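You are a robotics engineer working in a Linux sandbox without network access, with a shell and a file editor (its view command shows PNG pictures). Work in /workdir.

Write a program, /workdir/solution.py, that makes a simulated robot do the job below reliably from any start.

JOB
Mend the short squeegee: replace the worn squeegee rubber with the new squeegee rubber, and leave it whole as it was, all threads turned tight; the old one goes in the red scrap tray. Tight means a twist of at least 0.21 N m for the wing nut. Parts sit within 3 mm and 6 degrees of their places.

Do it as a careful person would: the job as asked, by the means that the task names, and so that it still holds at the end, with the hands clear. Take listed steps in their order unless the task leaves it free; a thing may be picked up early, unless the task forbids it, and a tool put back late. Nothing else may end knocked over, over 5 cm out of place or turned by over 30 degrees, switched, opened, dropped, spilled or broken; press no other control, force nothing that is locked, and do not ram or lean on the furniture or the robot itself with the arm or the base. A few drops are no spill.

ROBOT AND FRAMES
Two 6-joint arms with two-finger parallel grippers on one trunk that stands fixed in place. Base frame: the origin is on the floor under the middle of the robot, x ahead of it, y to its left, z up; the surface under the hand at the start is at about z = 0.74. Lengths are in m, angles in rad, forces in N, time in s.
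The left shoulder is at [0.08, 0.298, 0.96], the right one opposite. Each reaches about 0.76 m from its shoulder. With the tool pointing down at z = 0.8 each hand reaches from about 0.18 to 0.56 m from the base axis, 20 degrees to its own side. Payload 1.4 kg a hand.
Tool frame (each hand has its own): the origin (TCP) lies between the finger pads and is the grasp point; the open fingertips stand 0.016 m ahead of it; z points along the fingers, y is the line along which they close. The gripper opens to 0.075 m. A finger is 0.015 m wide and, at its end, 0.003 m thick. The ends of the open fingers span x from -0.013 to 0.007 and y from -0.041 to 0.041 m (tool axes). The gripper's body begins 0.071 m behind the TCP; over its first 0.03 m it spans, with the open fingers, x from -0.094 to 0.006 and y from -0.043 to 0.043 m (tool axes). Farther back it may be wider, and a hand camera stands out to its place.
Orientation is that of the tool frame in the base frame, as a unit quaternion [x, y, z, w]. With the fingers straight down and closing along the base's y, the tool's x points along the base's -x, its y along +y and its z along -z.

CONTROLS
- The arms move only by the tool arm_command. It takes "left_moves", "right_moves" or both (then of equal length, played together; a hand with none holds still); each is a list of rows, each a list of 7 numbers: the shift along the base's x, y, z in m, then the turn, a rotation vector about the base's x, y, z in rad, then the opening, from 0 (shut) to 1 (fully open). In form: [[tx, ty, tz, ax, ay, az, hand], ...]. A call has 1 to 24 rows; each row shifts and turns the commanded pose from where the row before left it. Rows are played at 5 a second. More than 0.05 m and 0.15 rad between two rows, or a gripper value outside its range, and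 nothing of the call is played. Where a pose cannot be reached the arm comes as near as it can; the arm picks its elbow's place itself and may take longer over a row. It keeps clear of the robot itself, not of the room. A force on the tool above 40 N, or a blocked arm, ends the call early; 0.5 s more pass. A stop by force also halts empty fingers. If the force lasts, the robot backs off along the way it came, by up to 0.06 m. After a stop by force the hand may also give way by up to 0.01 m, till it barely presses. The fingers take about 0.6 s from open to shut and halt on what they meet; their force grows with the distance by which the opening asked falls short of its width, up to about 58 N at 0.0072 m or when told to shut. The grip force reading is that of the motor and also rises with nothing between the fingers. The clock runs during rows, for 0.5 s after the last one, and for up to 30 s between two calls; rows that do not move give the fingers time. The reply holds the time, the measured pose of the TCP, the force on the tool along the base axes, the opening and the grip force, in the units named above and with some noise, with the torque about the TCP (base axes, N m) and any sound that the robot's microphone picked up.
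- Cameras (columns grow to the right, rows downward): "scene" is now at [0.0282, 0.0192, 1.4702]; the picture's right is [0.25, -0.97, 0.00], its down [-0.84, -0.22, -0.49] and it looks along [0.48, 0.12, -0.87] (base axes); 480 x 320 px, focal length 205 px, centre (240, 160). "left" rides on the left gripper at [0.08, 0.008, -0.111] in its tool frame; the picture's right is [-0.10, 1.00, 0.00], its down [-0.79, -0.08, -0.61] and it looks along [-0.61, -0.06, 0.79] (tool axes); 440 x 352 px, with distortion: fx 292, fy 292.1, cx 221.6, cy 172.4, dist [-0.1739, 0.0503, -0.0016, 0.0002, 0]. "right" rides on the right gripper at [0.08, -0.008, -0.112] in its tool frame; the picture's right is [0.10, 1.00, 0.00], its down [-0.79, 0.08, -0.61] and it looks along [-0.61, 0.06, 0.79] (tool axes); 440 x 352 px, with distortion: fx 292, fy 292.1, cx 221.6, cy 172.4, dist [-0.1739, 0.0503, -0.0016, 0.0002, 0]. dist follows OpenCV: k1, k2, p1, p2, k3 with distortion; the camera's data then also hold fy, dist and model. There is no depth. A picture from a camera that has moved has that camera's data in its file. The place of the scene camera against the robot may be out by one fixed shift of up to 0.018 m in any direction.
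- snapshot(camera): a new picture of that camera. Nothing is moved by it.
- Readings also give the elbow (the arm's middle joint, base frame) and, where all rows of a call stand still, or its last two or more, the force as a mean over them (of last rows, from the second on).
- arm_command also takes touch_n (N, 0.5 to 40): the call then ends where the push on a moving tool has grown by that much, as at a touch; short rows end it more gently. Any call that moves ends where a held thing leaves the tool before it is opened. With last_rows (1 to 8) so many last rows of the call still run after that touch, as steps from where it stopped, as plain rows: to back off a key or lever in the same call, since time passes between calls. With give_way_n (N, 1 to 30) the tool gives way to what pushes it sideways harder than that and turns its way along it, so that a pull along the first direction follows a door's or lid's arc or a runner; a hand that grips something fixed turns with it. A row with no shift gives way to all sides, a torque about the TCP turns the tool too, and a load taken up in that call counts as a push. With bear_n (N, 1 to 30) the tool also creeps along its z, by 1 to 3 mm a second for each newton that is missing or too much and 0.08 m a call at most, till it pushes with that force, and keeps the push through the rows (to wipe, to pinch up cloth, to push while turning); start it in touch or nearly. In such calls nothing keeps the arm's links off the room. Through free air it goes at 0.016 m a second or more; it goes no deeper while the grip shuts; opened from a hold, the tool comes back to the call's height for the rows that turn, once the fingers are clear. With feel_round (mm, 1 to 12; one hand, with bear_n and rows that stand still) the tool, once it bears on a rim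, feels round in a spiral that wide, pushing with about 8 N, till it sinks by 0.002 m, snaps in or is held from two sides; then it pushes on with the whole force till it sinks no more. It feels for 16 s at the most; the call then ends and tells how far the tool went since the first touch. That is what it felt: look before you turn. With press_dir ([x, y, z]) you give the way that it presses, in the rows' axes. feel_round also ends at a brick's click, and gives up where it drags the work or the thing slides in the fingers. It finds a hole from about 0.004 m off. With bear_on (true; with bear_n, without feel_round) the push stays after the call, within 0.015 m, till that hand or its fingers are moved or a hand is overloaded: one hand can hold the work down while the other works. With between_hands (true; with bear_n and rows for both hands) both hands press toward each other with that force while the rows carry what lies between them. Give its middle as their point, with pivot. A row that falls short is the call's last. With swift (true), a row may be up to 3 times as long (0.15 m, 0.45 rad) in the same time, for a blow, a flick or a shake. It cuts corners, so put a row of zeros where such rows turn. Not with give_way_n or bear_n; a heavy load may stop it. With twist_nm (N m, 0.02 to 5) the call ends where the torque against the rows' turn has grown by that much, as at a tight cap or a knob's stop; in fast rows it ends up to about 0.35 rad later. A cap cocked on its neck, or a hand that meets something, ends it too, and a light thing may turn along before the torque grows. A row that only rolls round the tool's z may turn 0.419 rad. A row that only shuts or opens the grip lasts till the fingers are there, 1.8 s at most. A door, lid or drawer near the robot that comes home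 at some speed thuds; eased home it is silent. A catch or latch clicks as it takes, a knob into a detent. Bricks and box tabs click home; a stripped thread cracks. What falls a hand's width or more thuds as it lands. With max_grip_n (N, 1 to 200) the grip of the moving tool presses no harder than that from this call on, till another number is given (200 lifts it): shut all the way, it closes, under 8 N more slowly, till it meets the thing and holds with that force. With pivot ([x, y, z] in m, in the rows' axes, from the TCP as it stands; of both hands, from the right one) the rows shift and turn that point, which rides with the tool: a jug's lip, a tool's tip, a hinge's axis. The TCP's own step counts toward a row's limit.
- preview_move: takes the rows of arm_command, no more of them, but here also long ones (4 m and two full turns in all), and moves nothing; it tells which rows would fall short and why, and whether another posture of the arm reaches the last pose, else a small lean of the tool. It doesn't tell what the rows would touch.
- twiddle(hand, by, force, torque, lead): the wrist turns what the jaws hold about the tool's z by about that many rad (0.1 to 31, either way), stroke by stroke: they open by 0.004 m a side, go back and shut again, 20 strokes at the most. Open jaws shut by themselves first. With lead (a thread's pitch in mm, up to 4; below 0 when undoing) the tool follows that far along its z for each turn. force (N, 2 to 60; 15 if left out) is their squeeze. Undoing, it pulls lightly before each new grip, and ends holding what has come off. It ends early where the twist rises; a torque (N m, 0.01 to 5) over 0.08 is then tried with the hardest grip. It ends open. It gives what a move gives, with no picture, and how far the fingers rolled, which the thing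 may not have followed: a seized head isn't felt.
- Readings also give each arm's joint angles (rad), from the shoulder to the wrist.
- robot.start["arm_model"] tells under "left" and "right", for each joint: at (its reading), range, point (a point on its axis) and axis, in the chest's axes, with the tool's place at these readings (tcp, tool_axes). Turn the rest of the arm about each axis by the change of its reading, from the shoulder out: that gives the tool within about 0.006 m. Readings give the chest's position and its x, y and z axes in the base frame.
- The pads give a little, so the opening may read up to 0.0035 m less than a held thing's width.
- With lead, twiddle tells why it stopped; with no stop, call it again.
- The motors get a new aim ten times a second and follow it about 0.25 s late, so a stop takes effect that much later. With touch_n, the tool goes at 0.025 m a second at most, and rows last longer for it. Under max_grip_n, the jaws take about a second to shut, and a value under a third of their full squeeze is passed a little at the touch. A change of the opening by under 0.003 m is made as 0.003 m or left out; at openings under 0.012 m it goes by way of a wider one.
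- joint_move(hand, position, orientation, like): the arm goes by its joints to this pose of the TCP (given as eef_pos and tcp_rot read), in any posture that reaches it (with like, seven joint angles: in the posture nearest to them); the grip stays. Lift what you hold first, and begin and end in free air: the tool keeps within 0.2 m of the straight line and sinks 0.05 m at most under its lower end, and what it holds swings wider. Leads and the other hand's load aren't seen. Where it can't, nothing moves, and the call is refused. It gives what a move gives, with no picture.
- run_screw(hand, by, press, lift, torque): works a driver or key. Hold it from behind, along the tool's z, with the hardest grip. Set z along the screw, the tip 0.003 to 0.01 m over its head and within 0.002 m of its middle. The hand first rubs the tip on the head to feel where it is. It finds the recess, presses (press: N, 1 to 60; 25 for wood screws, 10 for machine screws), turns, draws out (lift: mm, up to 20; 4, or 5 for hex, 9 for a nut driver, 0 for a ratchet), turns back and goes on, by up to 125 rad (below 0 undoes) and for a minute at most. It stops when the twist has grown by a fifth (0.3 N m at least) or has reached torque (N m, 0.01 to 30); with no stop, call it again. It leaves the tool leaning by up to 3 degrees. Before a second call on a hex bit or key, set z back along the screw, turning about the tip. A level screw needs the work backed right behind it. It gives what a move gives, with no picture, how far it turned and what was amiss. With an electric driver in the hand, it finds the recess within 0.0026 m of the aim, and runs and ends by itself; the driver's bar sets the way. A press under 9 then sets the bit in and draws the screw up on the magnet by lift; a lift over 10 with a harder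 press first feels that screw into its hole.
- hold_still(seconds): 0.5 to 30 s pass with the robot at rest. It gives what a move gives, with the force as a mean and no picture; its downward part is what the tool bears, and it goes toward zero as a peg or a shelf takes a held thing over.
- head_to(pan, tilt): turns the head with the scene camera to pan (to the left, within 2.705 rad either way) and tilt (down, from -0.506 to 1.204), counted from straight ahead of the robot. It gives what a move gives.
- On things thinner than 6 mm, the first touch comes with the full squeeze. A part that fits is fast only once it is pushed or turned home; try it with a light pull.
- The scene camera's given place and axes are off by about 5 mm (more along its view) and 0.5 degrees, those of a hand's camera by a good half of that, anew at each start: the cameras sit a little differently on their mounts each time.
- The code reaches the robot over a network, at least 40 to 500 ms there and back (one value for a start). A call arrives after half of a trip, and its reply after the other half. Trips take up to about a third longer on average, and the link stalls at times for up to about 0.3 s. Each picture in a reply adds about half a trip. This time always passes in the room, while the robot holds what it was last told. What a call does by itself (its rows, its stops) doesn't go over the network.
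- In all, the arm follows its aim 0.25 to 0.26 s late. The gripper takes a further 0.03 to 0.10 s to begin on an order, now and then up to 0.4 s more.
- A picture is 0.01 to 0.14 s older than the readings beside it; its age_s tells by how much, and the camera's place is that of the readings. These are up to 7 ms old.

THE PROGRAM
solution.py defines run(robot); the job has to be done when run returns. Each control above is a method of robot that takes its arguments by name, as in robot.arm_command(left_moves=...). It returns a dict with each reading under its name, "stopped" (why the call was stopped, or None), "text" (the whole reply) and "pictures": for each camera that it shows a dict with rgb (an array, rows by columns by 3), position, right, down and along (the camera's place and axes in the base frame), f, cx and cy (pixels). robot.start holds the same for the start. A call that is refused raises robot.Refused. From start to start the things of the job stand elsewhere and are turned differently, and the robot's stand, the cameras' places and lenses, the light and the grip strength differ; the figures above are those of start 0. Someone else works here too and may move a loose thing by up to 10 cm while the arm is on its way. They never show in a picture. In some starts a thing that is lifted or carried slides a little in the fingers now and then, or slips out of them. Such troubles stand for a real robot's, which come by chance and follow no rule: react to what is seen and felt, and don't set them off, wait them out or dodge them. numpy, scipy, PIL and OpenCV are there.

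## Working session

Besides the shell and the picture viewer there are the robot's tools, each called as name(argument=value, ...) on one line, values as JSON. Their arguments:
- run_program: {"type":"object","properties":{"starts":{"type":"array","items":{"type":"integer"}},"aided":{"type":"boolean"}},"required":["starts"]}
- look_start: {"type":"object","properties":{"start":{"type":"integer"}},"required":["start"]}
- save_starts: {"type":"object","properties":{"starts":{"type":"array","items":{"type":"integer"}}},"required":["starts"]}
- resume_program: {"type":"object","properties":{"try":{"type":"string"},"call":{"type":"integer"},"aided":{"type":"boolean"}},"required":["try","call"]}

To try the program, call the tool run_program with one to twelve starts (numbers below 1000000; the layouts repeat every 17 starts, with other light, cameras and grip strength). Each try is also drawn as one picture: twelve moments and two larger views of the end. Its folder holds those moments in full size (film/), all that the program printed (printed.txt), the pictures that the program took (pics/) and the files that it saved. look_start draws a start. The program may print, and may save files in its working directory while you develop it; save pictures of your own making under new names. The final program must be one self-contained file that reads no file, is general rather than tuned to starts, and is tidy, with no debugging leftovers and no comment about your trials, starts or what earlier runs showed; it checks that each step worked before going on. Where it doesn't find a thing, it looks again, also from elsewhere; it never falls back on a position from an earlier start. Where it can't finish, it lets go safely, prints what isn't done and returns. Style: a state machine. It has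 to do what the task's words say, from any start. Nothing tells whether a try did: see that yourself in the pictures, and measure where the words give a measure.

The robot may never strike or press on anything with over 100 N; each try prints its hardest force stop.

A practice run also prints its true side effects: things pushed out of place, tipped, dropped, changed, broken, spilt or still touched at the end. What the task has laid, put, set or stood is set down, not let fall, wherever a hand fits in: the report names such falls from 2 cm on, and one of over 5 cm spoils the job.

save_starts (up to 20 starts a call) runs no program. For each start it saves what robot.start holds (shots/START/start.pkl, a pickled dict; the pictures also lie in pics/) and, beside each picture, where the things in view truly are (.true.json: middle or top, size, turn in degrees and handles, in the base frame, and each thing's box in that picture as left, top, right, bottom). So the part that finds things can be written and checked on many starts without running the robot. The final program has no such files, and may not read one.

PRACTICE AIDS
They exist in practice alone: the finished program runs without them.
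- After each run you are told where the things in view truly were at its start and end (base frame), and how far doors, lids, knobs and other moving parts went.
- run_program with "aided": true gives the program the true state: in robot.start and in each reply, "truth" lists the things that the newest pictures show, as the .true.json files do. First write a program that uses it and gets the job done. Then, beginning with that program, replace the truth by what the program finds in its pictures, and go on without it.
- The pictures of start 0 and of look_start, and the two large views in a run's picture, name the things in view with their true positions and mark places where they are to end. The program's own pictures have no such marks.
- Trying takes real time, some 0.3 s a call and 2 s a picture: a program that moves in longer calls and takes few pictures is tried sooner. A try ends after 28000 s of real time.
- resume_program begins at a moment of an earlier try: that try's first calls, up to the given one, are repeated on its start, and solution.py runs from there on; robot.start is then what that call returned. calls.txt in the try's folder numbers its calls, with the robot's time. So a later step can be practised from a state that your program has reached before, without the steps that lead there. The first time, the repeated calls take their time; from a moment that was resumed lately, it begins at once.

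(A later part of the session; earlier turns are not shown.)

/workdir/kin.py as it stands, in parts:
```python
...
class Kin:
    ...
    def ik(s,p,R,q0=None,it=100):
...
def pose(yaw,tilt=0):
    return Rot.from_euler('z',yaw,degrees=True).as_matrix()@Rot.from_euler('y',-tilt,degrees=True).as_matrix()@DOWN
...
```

View /workdir/my/a.png

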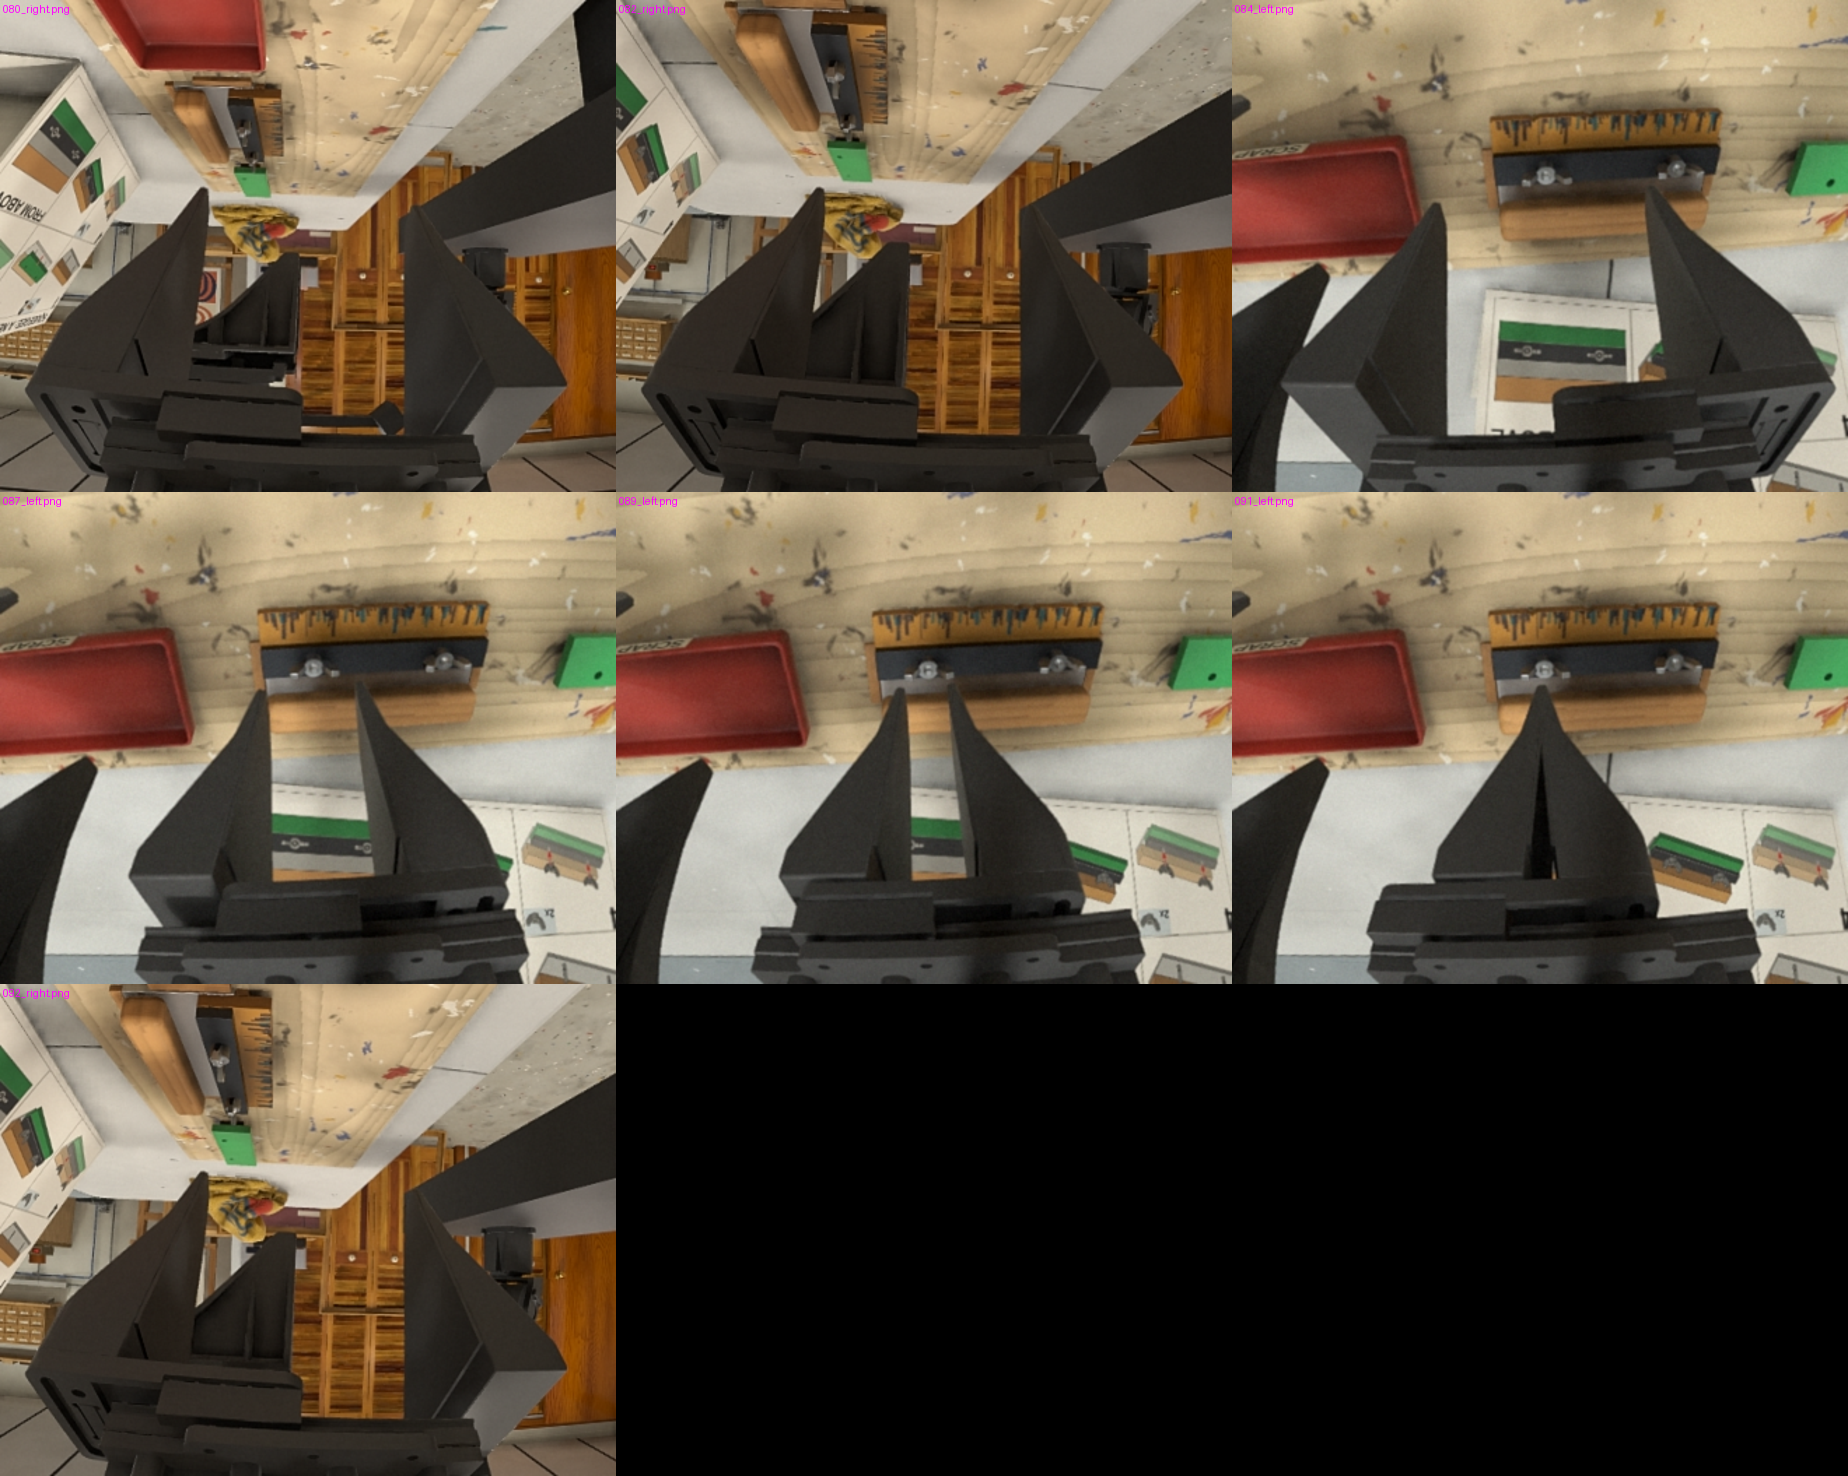

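```bash
cd /workdir; cat > dev.py <<'EOF'
import numpy as np, pickle, os, time, sys
from kin import *
class A:
    def __init__(s,robot,hand,log):
        s.robot=robot;s.h=hand;s.log=log; s.r=robot.start; s.op=s.r[hand+'_width']/0.075; s.sync()
    def sync(s): s.p=s.pos(); s.R=s.rot()
    def pos(s): return np.array(s.r[s.h+'_eef_pos'])
    def rot(s): return Rot.from_quat(s.r[s.h+'_tcp_rot']).as_matrix()
    def rows(s,rows,**kw):
        rows=[[float(x) for x in q] for q in rows]
        for i in range(0,len(rows),24):
            s.r=s.robot.arm_command(**{s.h+'_moves':rows[i:i+24]},**kw)
            if s.r['stopped']: print('STOP',s.r['stopped']); s.sync(); return False
        return True
    def go(s,p=None,R=None,op=None,step=0.03,rs=0.12,still=0,**kw):
        p=s.p if p is None else np.array(p,float); R=s.R if R is None else R
        if op is not None: s.op=op
        d=p-s.p; w=Rot.from_matrix(R@s.R.T).as_rotvec()
        n=int(max(1,np.ceil(np.linalg.norm(d)/step),np.ceil(np.linalg.norm(w)/rs)))
        s.p,s.R=p,R
        return s.rows([[*(d/n),*(w/n),min(1,s.op)]]*n+[[0]*6+[min(1,s.op)]]*still,**kw)
    def snap(s,tag=''):
        q=s.robot.snapshot(camera=s.h)
        s.log.append(dict(tag=tag,hand=s.h,r={k:v for k,v in s.r.items() if k not in('text','pictures')},pic=q['pictures'][s.h],cmd=(s.p.copy(),s.R.copy()),truth=q.get('truth')))
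        return q['pictures'][s.h]
    def show(s,tag=''):
        r=s.r;h=s.h
        print(tag,r['clock'],r[h+'_eef_pos'],'err',np.round((s.pos()-s.p)*1000,1),np.round(np.degrees(Rot.from_matrix(s.rot()@s.R.T).as_rotvec()),1),'F',r[h+'_ft_force'],'M',r[h+'_moment'],'w',r[h+'_width'],r[h+'_gripper_force'],r['stopped'] or '')
EOF
cat > solution.py <<'EOF'
import sys
sys.path.insert(0,'/workdir')
from dev import *
def run(robot):
    log=[]
    T={t['name']:t for t in robot.start['truth'] if 'centre' in t} if isinstance(robot.start['truth'],list) else None
    if T is None: print(robot.start['truth'].keys()); T={t['name']:t for t in robot.start['truth']['things'] if 'centre' in t}
    S=np.array(T['clamp bar']['centre']); S[2]=0.749
    L=A(robot,'left',log); Rr=A(robot,'right',log)
    Rr.go([0.22,-0.35,0.97],pose(0),1); L.go([0.22,0.35,0.97],pose(0),1)
    rng=np.random.default_rng(0)
    for a,sg in ((L,1),(Rr,-1)):
        K=Kin(robot.start['arm_model'][a.h],np.array(robot.start['chest position']))
        def view(dx,dy,dz,yaw,tilt,tag='v'):
            p=S+[dx,sg*dy,dz]; R=pose(sg*yaw,tilt)
            q,e,er=K.ik(p,R)
            if e>1e-3 or er>1e-2 or q[3]<0.2: print('skip',a.h,dx,dy,dz,yaw,tilt); return False
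            a.go(p,R,still=1); a.snap(tag); a.show(tag); return True
        for v in [(-0.08,0.25,0.18,0,0),(-0.08,0.12,0.18,0,0),(-0.08,0.0,0.18,0,0),(-0.12,-0.1,0.18,0,0),(-0.08,0.0,0.16,-45,0),(-0.06,0.0,0.16,-90,0),(-0.04,0.12,0.16,-90,0),(-0.04,0.22,0.16,-90,0),
                  (-0.0,0.23,0.08,-90,0),(0.0,0.23,0.08,0,0),(-0.1,0.2,0.06,0,0),(-0.1,0.1,0.06,0,0),(-0.1,0.0,0.06,0,0),(-0.1,0.0,0.06,-90,0),(-0.1,0.1,0.06,-90,0),(0,0.045,0.1,-90,0)]:
            view(*v)
        for tilt in (0,10):
            for yaw in (-135,-90,-45,0,45,0,-45,-90):
                view(0,0.045,0.072,yaw,tilt,'nut')
        if view(0,0.045,0.072,-60,10,'base'):
            for ax in range(3):
                for d in (1,1,1,-1,-1,-1):
                    p=a.p.copy(); p[ax]+=0.0015*d
                    a.go(p); a.snap('step'); a.show('step')
        a.go(S+[-0.1,sg*0.1,0.2],pose(0))
        for op in (0,0.43,1):
            a.go(op=op); a.snap('fingers')
        a.go([0.22,sg*0.35,0.97],pose(0),1)
    pickle.dump(dict(log=log,start=robot.start,S=S),open('log.pkl','wb'))
EOF
```

```text
(no output)
```

run_program(starts=[0,1,3,4], aided=true)

```text
start 0: the program ran to its end; ended at 205 s after 202 calls; force stops 0; side effects: none; picture: runs/005_start0/film.png
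truly, at the start (base frame, m): new squeegee rubber middle [0.419, 0.345, 0.761], turned -90.0 degrees; clamp bar middle [0.405, 0.11, 0.768], turned -90.0 degrees; wing nut middle [0.405, 0.155, 0.781], turned -90.0 degrees; wing nut middle [0.405, 0.065, 0.781], turned -90.0 degrees; worn squeegee rubber middle [0.393, 0.11, 0.759], turned -90.0 degrees; red scrap tray top [0.425, -0.13, 0.753], turned -90.0 degrees; red scrap tray middle [0.425, -0.13, 0.761], turned -90.0 degrees; squeegee work board middle [0.375, 0.11, 0.748], turned -90.0 degrees; squeegee holder middle [0.429, 0.11, 0.767], turned -90.0 degrees; squeegee leaflet middle [0.679, 0.192, 0.873], turned -103.0 degrees
truly, at the end (base frame, m): new squeegee rubber middle [0.419, 0.345, 0.761], turned -90.0 degrees; clamp bar middle [0.405, 0.11, 0.768], turned -90.0 degrees; wing nut middle [0.405, 0.155, 0.781], turned -90.0 degrees; wing nut middle [0.405, 0.065, 0.781], turned -90.0 degrees; worn squeegee rubber middle [0.393, 0.11, 0.759], turned -90.0 degrees; red scrap tray top [0.425, -0.13, 0.753], turned -90.0 degrees; squeegee work board middle [0.375, 0.11, 0.748], turned -90.0 degrees; red scrap tray middle [0.425, -0.13, 0.761], turned -90.0 degrees; squeegee holder middle [0.429, 0.11, 0.767], turned -90.0 degrees
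 -4.8] [ -5.2 -11.   76.7] F [4.3, 6.1, -1.9] M [-0.06, 0.01, -0.03] w 0.075 0.0 
base 172.1 [0.3973, 0.0634, 0.8202] err [-7.7 -1.6 -0.8] [-9.1 -8.4 78. ] F [-4.8, -7.1, -0.7] M [0.07, 0.02, -0.01] w 0.075 0.0 
step 173.2 [0.3988, 0.0633, 0.8201] err [-7.7 -1.7 -0.9] [-9.  -8.5 77.8] F [-4.3, -6.9, 1.0] M [0.04, 0.02, 0.02] w 0.075 0.1 
step 174.7 [0.4004, 0.0637, 0.8208] err [-7.6 -1.3 -0.2] [-9.1 -8.6 77.6] F [-1.4, -2.9, 0.6] M [0.09, -0.01, 0.0] w 0.075 0.0 
step 175.8 [0.4018, 0.0635, 0.8211] err [-7.7 -1.5  0.1] [-9.1 -8.6 77.5] F [-4.5, -6.1, 0.4] M [0.03, 0.01, -0.02] w 0.075 0.1 
step 177.1 [0.4001, 0.0627, 0.8199] err [-7.9 -2.3 -1.1] [-9.2 -8.3 77.7] F [1.2, 1.7, 0.4] M [0.04, 0.02, 0.04] w 0.075 0.0 
step 178.3 [0.3991, 0.0634, 0.8198] err [-7.4 -1.6 -1.2] [-9.2 -8.3 77.8] F [1.5, 1.4, 0.3] M [-0.01, 0.0, 0.05] w 0.075 0.1 
step 179.5 [0.396, 0.0603, 0.8163] err [-9.  -4.7 -4.7] [-9.4 -7.4 77.9] F [4.2, 4.9, -0.3] M [0.0, 0.07, 0.03] w 0.075 0.1 
step 180.6 [0.396, 0.0631, 0.818] err [-9.  -3.4 -3. ] [-9.1 -7.9 78. ] F [-0.9, -3.2, -1.5] M [0.03, 0.06, 0.07] w 0.075 0.1 
step 181.8 [0.398, 0.0663, 0.8212] err [-7.  -1.7  0.2] [-9.1 -8.6 77.8] F [-3.9, -5.6, 0.4] M [0.06, 0.0, 0.04] w 0.075 0.1 
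step 183.0 [0.3974, 0.0672, 0.8206] err [-7.6 -2.3 -0.4] [-9.  -8.5 77.9] F [-4.8, -7.0, 0.5] M [0.06, 0.01, 0.04] w 0.075 0.0 
step 184.2 [0.3977, 0.0662, 0.8199] err [-7.3 -1.8 -1.1] [-9.1 -8.4 77.9] F [0.8, 1.6, 1.3] M [0.02, 0.02, 0.04] w 0.075 0.0 
step 185.3 [0.3971, 0.0643, 0.8188] err [-7.9 -2.2 -2.2] [-9.2 -8.  77.8] F [2.4, 3.1, 0.0] M [0.02, 0.04, 0.05] w 0.075 0.1 
step 186.6 [0.3945, 0.0602, 0.8156] err [-10.5  -4.8  -5.4] [-9.5 -7.2 77.9] F [5.2, 6.7, -1.2] M [-0.01, 0.05, 0.04] w 0.075 0.0 
step 187.8 [0.3942, 0.0614, 0.8166] err [-10.8  -3.6  -5.9] [-9.4 -7.4 77.9] F [0.7, 1.0, -2.6] M [0.02, 0.01, 0.03] w 0.075 0.0 
step 189.0 [0.3958, 0.0627, 0.8182] err [-9.2 -2.3 -5.8] [-9.2 -7.9 77.8] F [0.4, -0.4, -2.7] M [0.05, 0.02, 0.05] w 0.075 0.1 
step 190.2 [0.396, 0.0627, 0.8193] err [-9.  -2.3 -6.2] [-9.2 -7.9 77.8] F [1.5, 0.9, -3.9] M [0.06, 0.03, 0.02] w 0.075 0.1 
step 191.3 [0.396, 0.0626, 0.8193] err [-9.  -2.4 -4.7] [-9.3 -8.  77.8] F [0.8, -0.3, -2.1] M [0.07, 0.04, 0.04] w 0.075 0.2 
step 192.6 [0.3961, 0.0625, 0.819] err [-8.9 -2.5 -3.5] [-9.3 -8.  77.8] F [1.4, 2.2, 0.4] M [0.04, 0.04, 0.03] w 0.075 0.0 
step 193.7 [0.3957, 0.0622, 0.8185] err [-9.3 -2.8 -2.5] [-9.3 -7.8 77.8] F [3.1, 2.9, 0.2] M [0.03, 0.03, 0.01] w 0.075 0.0

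start 1: the program ran to its end; ended at 200 s after 220 calls; force stops 0; side effects: none; picture: runs/005_start1/film.png
truly, at the start (base frame, m): new squeegee rubber middle [0.369, 0.295, 0.761], turned -90.0 degrees; clamp bar middle [0.355, 0.06, 0.768], turned -90.0 degrees; wing nut middle [0.355, 0.105, 0.781], turned -90.0 degrees; wing nut middle [0.355, 0.015, 0.781], turned -90.0 degrees; worn squeegee rubber middle [0.343, 0.06, 0.759], turned -90.0 degrees; red scrap tray top [0.375, -0.18, 0.753], turned -90.0 degrees; squeegee work board middle [0.325, 0.06, 0.748], turned -90.0 degrees; squeegee holder middle [0.379, 0.06, 0.767], turned -90.0 degrees; red scrap tray middle [0.375, -0.18, 0.761], turned -90.0 degrees; squeegee leaflet middle [0.632, 0.076, 0.873], turned -97.0 degrees
truly, at the end (base frame, m): new squeegee rubber middle [0.369, 0.295, 0.761], turned -90.0 degrees; clamp bar middle [0.355, 0.06, 0.768], turned -90.0 degrees; wing nut middle [0.355, 0.105, 0.781], turned -90.0 degrees; wing nut middle [0.355, 0.015, 0.781], turned -90.0 degrees; worn squeegee rubber middle [0.343, 0.06, 0.759], turned -90.0 degrees; red scrap tray top [0.375, -0.18, 0.753], turned -90.0 degrees; red scrap tray middle [0.375, -0.18, 0.761], turned -90.0 degrees; squeegee work board middle [0.325, 0.06, 0.748], turned -90.0 degrees; squeegee holder middle [0.379, 0.06, 0.767], turned -90.0 degrees; printed yellow t-shirt middle [0.391, 0.67, 0.775], its own corners (two of the hem, then the upper outer ends) [[0.471, 0.666, 0.742], [0.396, 0.647, 0.741], [0.374, 0.768, 0.741], [0.452, 0.597, 0.743]], the middle of its top edge [0.299, 0.723, 0.742], 17% lying open
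.3  0.5 -1.3] [ 0.1 -0.3 -0.8] F [-0.6, -1.4, -1.7] M [0.0, -0.04, -0.05] w 0.0749 0.1 
base 174.0 [0.3535, 0.0141, 0.8212] err [-1.5 -0.9  0.2] [-0.2  0.5  0.8] F [-3.4, -3.2, 0.2] M [-0.01, 0.05, 0.06] w 0.0749 0.0 
step 174.9 [0.3552, 0.016, 0.8221] err [-1.3  1.   1.1] [0.1 0.3 0.4] F [-5.2, -4.3, 0.4] M [0.02, 0.04, 0.05] w 0.0749 0.2 
step 175.9 [0.3574, 0.016, 0.8224] err [-0.6  1.   1.4] [0.2 0.2 0.3] F [-4.4, -5.0, -0.1] M [0.02, 0.02, 0.04] w 0.0749 0.1 
step 176.8 [0.3586, 0.0163, 0.8223] err [-0.9  1.3  1.3] [0.3 0.1 0.2] F [-5.7, -4.4, 1.2] M [0.04, 0.03, 0.0] w 0.0749 0.0 
step 177.7 [0.3575, 0.016, 0.8218] err [-0.5  1.   0.8] [0.2 0.2 0.3] F [1.9, 1.6, 1.1] M [-0.01, 0.04, 0.03] w 0.0749 0.1 
step 178.7 [0.3559, 0.0157, 0.8211] err [-0.6  0.7  0.1] [0.1 0.4 0.4] F [1.5, 2.7, 0.8] M [-0.02, 0.03, 0.03] w 0.0749 0.0 
step 179.6 [0.3548, 0.0153, 0.8204] err [-0.2  0.3 -0.6] [-0.1  0.4  0.4] F [3.1, 2.9, -0.4] M [0.06, 0.03, 0.06] w 0.0749 0.0 
step 180.5 [0.3546, 0.0152, 0.82] err [-0.4 -1.3 -1. ] [-0.1  0.4  0.4] F [-1.4, -2.6, -0.8] M [-0.04, 0.0, 0.06] w 0.0749 0.0 
step 181.5 [0.3548, 0.0178, 0.8212] err [-0.2 -0.2  0.2] [0.1 0.3 0.4] F [-3.8, -4.7, 0.7] M [0.0, 0.05, 0.06] w 0.0749 0.1 
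step 182.4 [0.3548, 0.0189, 0.8213] err [-0.2 -0.6  0.3] [0.1 0.3 0.4] F [-4.0, -5.2, 0.3] M [0.02, 0.03, 0.03] w 0.0749 0.0 
step 183.3 [0.3553, 0.019, 0.8214] err [0.3 1.  0.4] [0.2 0.2 0.3] F [-0.9, -0.8, 0.6] M [-0.02, 0.08, 0.05] w 0.0749 0.1 
step 184.3 [0.3542, 0.0167, 0.8202] err [-0.8  0.2 -0.8] [-0.   0.3  0.2] F [3.6, 3.3, -1.2] M [0.02, 0.04, 0.03] w 0.0749 0.1 
step 185.2 [0.3539, 0.0154, 0.8195] err [-1.1  0.4 -1.5] [-0.1  0.5  0.2] F [4.2, 4.9, -0.9] M [0.02, 0.06, 0.03] w 0.0749 0.1 
step 186.1 [0.3541, 0.0153, 0.8197] err [-0.9  0.3 -2.8] [-0.1  0.5  0. ] F [2.1, 1.6, -2.4] M [0.02, 0.02, 0.03] w 0.0749 0.1 
step 187.1 [0.3537, 0.0153, 0.8209] err [-1.3  0.3 -3.1] [-0.1  0.4  0. ] F [4.8, 5.3, -1.2] M [0.05, 0.02, 0.03] w 0.0749 0.2 
step 188.0 [0.3537, 0.0156, 0.8222] err [-1.3  0.6 -3.3] [-0.   0.3  0.2] F [2.3, 1.9, -1.9] M [0.02, -0.01, -0.01] w 0.0749 0.1 
step 188.9 [0.3546, 0.0162, 0.8224] err [-0.4  1.2 -1.6] [ 0.1  0.2 -0. ] F [-1.7, -2.4, -1.4] M [0.04, 0.02, 0.0] w 0.0749 0.0 
step 189.9 [0.3544, 0.0163, 0.8221] err [-0.6  1.3 -0.4] [-0.   0.3  0.2] F [-1.0, -1.5, 0.2] M [0.01, 0.07, 0.06] w 0.0749 0.0 
step 190.8 [0.354, 0.0151, 0.8211] err [-1.   0.1  0.1] [-0.   0.3  0.1] F [1.6, 1.0, 1.4] M [-0.02, 0.08, 0.01] w 0.0749 0.0

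start 3: the program ran to its end; ended at 190 s after 218 calls; force stops 0; side effects: none; picture: runs/005_start3/film.png
truly, at the start (base frame, m): new squeegee rubber middle [0.469, 0.245, 0.761], turned -90.0 degrees; clamp bar middle [0.455, 0.01, 0.768], turned -90.0 degrees; wing nut middle [0.455, 0.055, 0.781], turned -90.0 degrees; wing nut middle [0.455, -0.035, 0.781], turned -90.0 degrees; worn squeegee rubber middle [0.443, 0.01, 0.759], turned -90.0 degrees; red scrap tray top [0.475, -0.23, 0.753], turned -90.0 degrees; squeegee work board middle [0.425, 0.01, 0.748], turned -90.0 degrees; red scrap tray middle [0.475, -0.23, 0.761], turned -90.0 degrees; squeegee holder middle [0.479, 0.01, 0.767], turned -90.0 degrees; squeegee leaflet middle [0.732, 0.023, 0.873], turned -84.0 degrees
truly, at the end (base frame, m): new squeegee rubber middle [0.469, 0.245, 0.761], turned -90.0 degrees; clamp bar middle [0.455, 0.01, 0.768], turned -90.0 degrees; wing nut middle [0.455, 0.055, 0.781], turned -90.0 degrees; wing nut middle [0.455, -0.035, 0.781], turned -90.0 degrees; worn squeegee rubber middle [0.443, 0.01, 0.759], turned -90.0 degrees; red scrap tray top [0.475, -0.23, 0.753], turned -90.0 degrees; red scrap tray middle [0.475, -0.23, 0.761], turned -90.0 degrees; printed yellow t-shirt middle [0.491, 0.62, 0.775], its own corners (two of the hem, then the upper outer ends) [[0.572, 0.615, 0.742], [0.496, 0.597, 0.741], [0.475, 0.718, 0.741], [0.552, 0.547, 0.743]], the middle of its top edge [0.399, 0.673, 0.742], 17% lying open
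5, 0.82] err [ 1.6 -0.5 -1. ] [-0.1 -0.3 -0.6] F [4.3, 1.5, -0.1] M [0.03, -0.07, -0.03] w 0.075 0.1 
base 166.2 [0.4528, -0.035, 0.8206] err [-2.2 -0.  -0.4] [0.  0.6 0.9] F [3.6, 2.5, 0.9] M [-0.01, 0.0, 0.04] w 0.075 0.0 
step 167.0 [0.4548, -0.035, 0.8218] err [-1.7 -0.   0.8] [0.2 0.3 0.6] F [-6.7, -4.6, -0.5] M [0.04, 0.04, 0.01] w 0.075 0.1 
step 167.8 [0.4577, -0.0337, 0.8224] err [-0.3  1.3  1.4] [0.4 0.  0.4] F [-7.2, -4.2, 0.0] M [0.03, 0.02, 0.02] w 0.075 0.0 
step 168.7 [0.4595, -0.0333, 0.8231] err [0.  1.7 2.1] [ 0.5 -0.2  0.4] F [-7.4, -5.4, 0.8] M [0.07, -0.04, 0.01] w 0.075 0.1 
step 169.5 [0.4586, -0.0334, 0.8216] err [0.6 1.6 0.6] [0.4 0.  0.4] F [1.7, 1.1, 1.9] M [0.08, 0.02, 0.01] w 0.075 0.1 
step 170.3 [0.4549, -0.0346, 0.8193] err [-1.6  0.4 -1.7] [0.1 0.5 0.6] F [6.8, 3.7, -1.1] M [0.05, 0.02, 0.04] w 0.075 0.0 
step 171.2 [0.453, -0.0354, 0.8187] err [-2.  -0.4 -2.3] [-0.2  0.7  0.5] F [7.4, 4.7, -1.2] M [0.0, 0.05, 0.01] w 0.075 0.1 
step 172.0 [0.4536, -0.0341, 0.8193] err [-1.4 -0.6 -1.7] [-0.   0.5  0.5] F [-2.2, -1.5, -2.2] M [0.02, 0.02, 0.06] w 0.075 0.0 
step 172.8 [0.4527, -0.0326, 0.8191] err [-2.3 -0.6 -1.9] [-0.   0.5  0.5] F [-1.6, -1.4, -0.8] M [0.02, 0.03, 0.02] w 0.075 0.0 
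step 173.6 [0.4539, -0.0307, 0.8206] err [-1.1 -0.2 -0.4] [0.3 0.2 0.7] F [-4.9, -3.2, -0.1] M [0.02, 0.02, -0.01] w 0.075 0.2 
step 174.5 [0.455, -0.0313, 0.8209] err [ 0.   0.7 -0.1] [0.3 0.2 0.4] F [0.4, 0.4, 1.6] M [0.04, 0.03, 0.06] w 0.075 0.0 
step 175.3 [0.4532, -0.0332, 0.8195] err [-1.8  0.3 -1.5] [0.1 0.5 0.4] F [4.5, 3.1, 0.4] M [0.01, 0.05, 0.01] w 0.075 0.0 
step 176.1 [0.4514, -0.0352, 0.8177] err [-3.6 -0.2 -3.3] [-0.2  0.9  0.3] F [7.3, 5.2, -0.8] M [0.0, 0.08, 0.01] w 0.075 0.1 
step 177.0 [0.4517, -0.0351, 0.8182] err [-3.3 -0.1 -4.3] [-0.1  0.8  0.3] F [3.0, 3.1, -2.7] M [0.01, 0.02, 0.0] w 0.075 0.1 
step 177.8 [0.4528, -0.0357, 0.8197] err [-2.2 -0.7 -4.3] [-0.1  0.7  0.3] F [3.6, 2.5, -2.0] M [0.06, 0.04, -0.01] w 0.075 0.0 
step 178.6 [0.4531, -0.035, 0.8208] err [-1.9 -0.  -4.7] [0.1 0.5 0.3] F [1.5, 0.1, -2.6] M [0.05, -0.01, 0.0] w 0.075 0.1 
step 179.4 [0.4536, -0.0351, 0.8209] err [-1.4 -0.1 -3.1] [0.  0.5 0.3] F [-0.7, -0.1, -2.3] M [0.05, 0.0, 0.02] w 0.075 0.1 
step 180.3 [0.4527, -0.0357, 0.8199] err [-2.3 -0.7 -2.6] [-0.   0.6  0.3] F [6.5, 5.1, -0.7] M [0.0, 0.05, 0.01] w 0.075 0.0 
step 181.1 [0.4526, -0.0355, 0.8197] err [-2.4 -0.5 -1.3] [-0.   0.6  0.3] F [4.4, 3.3, 0.2] M [-0.03, 0.03, -0.03] w 0.075 0.0

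start 4: the program ran to its end; ended at 267 s after 220 calls; force stops 0; side effects: none; picture: runs/005_start4/film.png
truly, at the start (base frame, m): new squeegee rubber middle [0.369, 0.295, 0.761], turned -90.0 degrees; clamp bar middle [0.355, 0.06, 0.768], turned -90.0 degrees; wing nut middle [0.355, 0.105, 0.781], turned -90.0 degrees; wing nut middle [0.355, 0.015, 0.781], turned -90.0 degrees; worn squeegee rubber middle [0.343, 0.06, 0.759], turned -90.0 degrees; red scrap tray top [0.375, -0.18, 0.753], turned -90.0 degrees; squeegee work board middle [0.325, 0.06, 0.748], turned -90.0 degrees; red scrap tray middle [0.375, -0.18, 0.761], turned -90.0 degrees; squeegee holder middle [0.379, 0.06, 0.767], turned -90.0 degrees; squeegee leaflet middle [0.652, 0.143, 0.873], turned -83.0 degrees
truly, at the end (base frame, m): new squeegee rubber middle [0.369, 0.295, 0.761], turned -90.0 degrees; clamp bar middle [0.355, 0.06, 0.768], turned -90.0 degrees; wing nut middle [0.355, 0.105, 0.781], turned -90.0 degrees; wing nut middle [0.355, 0.015, 0.781], turned -90.0 degrees; worn squeegee rubber middle [0.343, 0.06, 0.759], turned -90.0 degrees; red scrap tray top [0.375, -0.18, 0.753], turned -90.0 degrees; red scrap tray middle [0.375, -0.18, 0.761], turned -90.0 degrees; squeegee work board middle [0.325, 0.06, 0.748], turned -90.0 degrees; squeegee holder middle [0.379, 0.06, 0.767], turned -90.0 degrees; printed yellow t-shirt middle [0.391, 0.67, 0.775], its own corners (two of the hem, then the upper outer ends) [[0.472, 0.665, 0.742], [0.396, 0.647, 0.741], [0.375, 0.768, 0.741], [0.452, 0.597, 0.743]], the middle of its top edge [0.299, 0.723, 0.742], 17% lying open
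0.0161, 0.8204] err [ 3.   1.1 -0.6] [-0.  -0.5 -1.1] F [-0.6, -2.0, 0.2] M [-0.02, -0.08, -0.06] w 0.0751 0.0 
base 227.2 [0.3539, 0.0157, 0.8206] err [-1.1  0.7 -0.4] [0.1 0.3 0.8] F [1.2, 1.9, 1.0] M [0.01, 0.03, 0.05] w 0.0751 0.2 
step 228.7 [0.3545, 0.0149, 0.8207] err [-2.  -0.1 -0.3] [0.  0.5 0.4] F [-0.6, 0.4, 0.1] M [-0.01, 0.07, 0.05] w 0.0751 0.1 
step 230.3 [0.3566, 0.0158, 0.8216] err [-1.4  0.8  0.6] [0.4 0.1 0.3] F [-4.2, -4.5, 0.2] M [0.06, 0.04, 0.04] w 0.0751 0.0 
step 231.8 [0.3589, 0.0162, 0.8218] err [-0.6  1.2  0.8] [ 0.5 -0.1  0.1] F [-4.4, -4.4, 0.7] M [0.02, 0.02, 0.04] w 0.0751 0.1 
step 233.4 [0.3586, 0.0165, 0.8218] err [0.6 1.5 0.8] [ 0.5 -0.1  0.2] F [-0.8, -1.2, 1.1] M [0.04, 0.06, 0.01] w 0.0751 0.1 
step 234.9 [0.3572, 0.0164, 0.8216] err [0.7 1.4 0.6] [0.4 0.1 0.3] F [0.6, 1.8, 1.2] M [0.03, 0.03, 0.03] w 0.0751 0.2 
step 236.5 [0.3546, 0.0148, 0.8197] err [-0.4 -0.2 -1.3] [0.  0.5 0.4] F [3.2, 3.4, -0.1] M [0.02, 0.05, 0.03] w 0.0751 0.0 
step 238.0 [0.3551, 0.0163, 0.8203] err [ 0.1 -0.2 -0.7] [0.1 0.4 0.4] F [-1.7, -2.3, -0.2] M [0.0, 0.0, 0.03] w 0.0751 0.1 
step 239.5 [0.3551, 0.0177, 0.821] err [ 0.1 -0.3  0. ] [0.2 0.2 0.4] F [-2.3, -4.6, -0.5] M [0.01, -0.01, 0.05] w 0.0751 0.2 
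step 241.1 [0.3558, 0.0197, 0.8212] err [0.8 0.2 0.2] [0.4 0.  0.4] F [-3.2, -5.6, 0.5] M [0.01, 0.02, 0.06] w 0.0751 0.0 
step 242.6 [0.3564, 0.0201, 0.8216] err [1.4 2.1 0.6] [0.4 0.  0.3] F [0.7, 0.5, 0.5] M [0.07, 0.03, 0.07] w 0.0751 0.1 
step 244.1 [0.3545, 0.0174, 0.8195] err [-0.5  0.9 -1.5] [0.1 0.4 0.3] F [3.9, 3.9, -0.8] M [-0.01, 0.0, 0.03] w 0.0751 0.1 
step 245.7 [0.3533, 0.0147, 0.8183] err [-1.7 -0.3 -2.7] [-0.2  0.6  0.2] F [4.6, 4.8, -0.9] M [0.01, 0.06, 0.02] w 0.0751 0.0 
step 247.2 [0.3534, 0.0147, 0.8184] err [-1.6 -0.3 -4.1] [-0.2  0.6  0.2] F [0.0, 0.3, -2.4] M [0.01, 0.04, 0.01] w 0.0751 0.0 
step 248.8 [0.354, 0.0146, 0.8191] err [-1.  -0.4 -4.9] [-0.1  0.5  0.2] F [1.7, 1.9, -2.5] M [0.03, 0.03, 0.0] w 0.0751 0.0 
step 250.3 [0.3548, 0.0161, 0.8207] err [-0.2  1.1 -4.8] [0.1 0.4 0.2] F [0.4, 0.1, -3.3] M [0.03, 0.01, 0.01] w 0.0751 0.0 
step 251.9 [0.3546, 0.0165, 0.8208] err [-0.4  1.5 -3.2] [0.1 0.3 0.3] F [-0.2, -0.7, -1.2] M [0.02, 0.02, 0.05] w 0.0751 0.1 
step 253.4 [0.3543, 0.0158, 0.8203] err [-0.7  0.8 -2.2] [-0.   0.3  0.2] F [2.5, 3.5, -0.4] M [-0.01, 0.04, 0.04] w 0.0751 0.0 
step 254.9 [0.3543, 0.0156, 0.8201] err [-0.7  0.6 -0.9] [-0.   0.3  0.2] F [0.4, 0.8, -0.3] M [0.0, 0.07, 0.04] w 0.0751 0.1
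```

```bash
cd /workdir; ls runs; grep -c . runs/*/calls.txt
```

```text
002_start1
003_start0
004_start0
005_start0
005_start1
005_start3
005_start4
runs/003_start0/calls.txt:23
runs/004_start0/calls.txt:77
runs/005_start0/calls.txt:202
runs/005_start1/calls.txt:220
runs/005_start3/calls.txt:218
runs/005_start4/calls.txt:220
```

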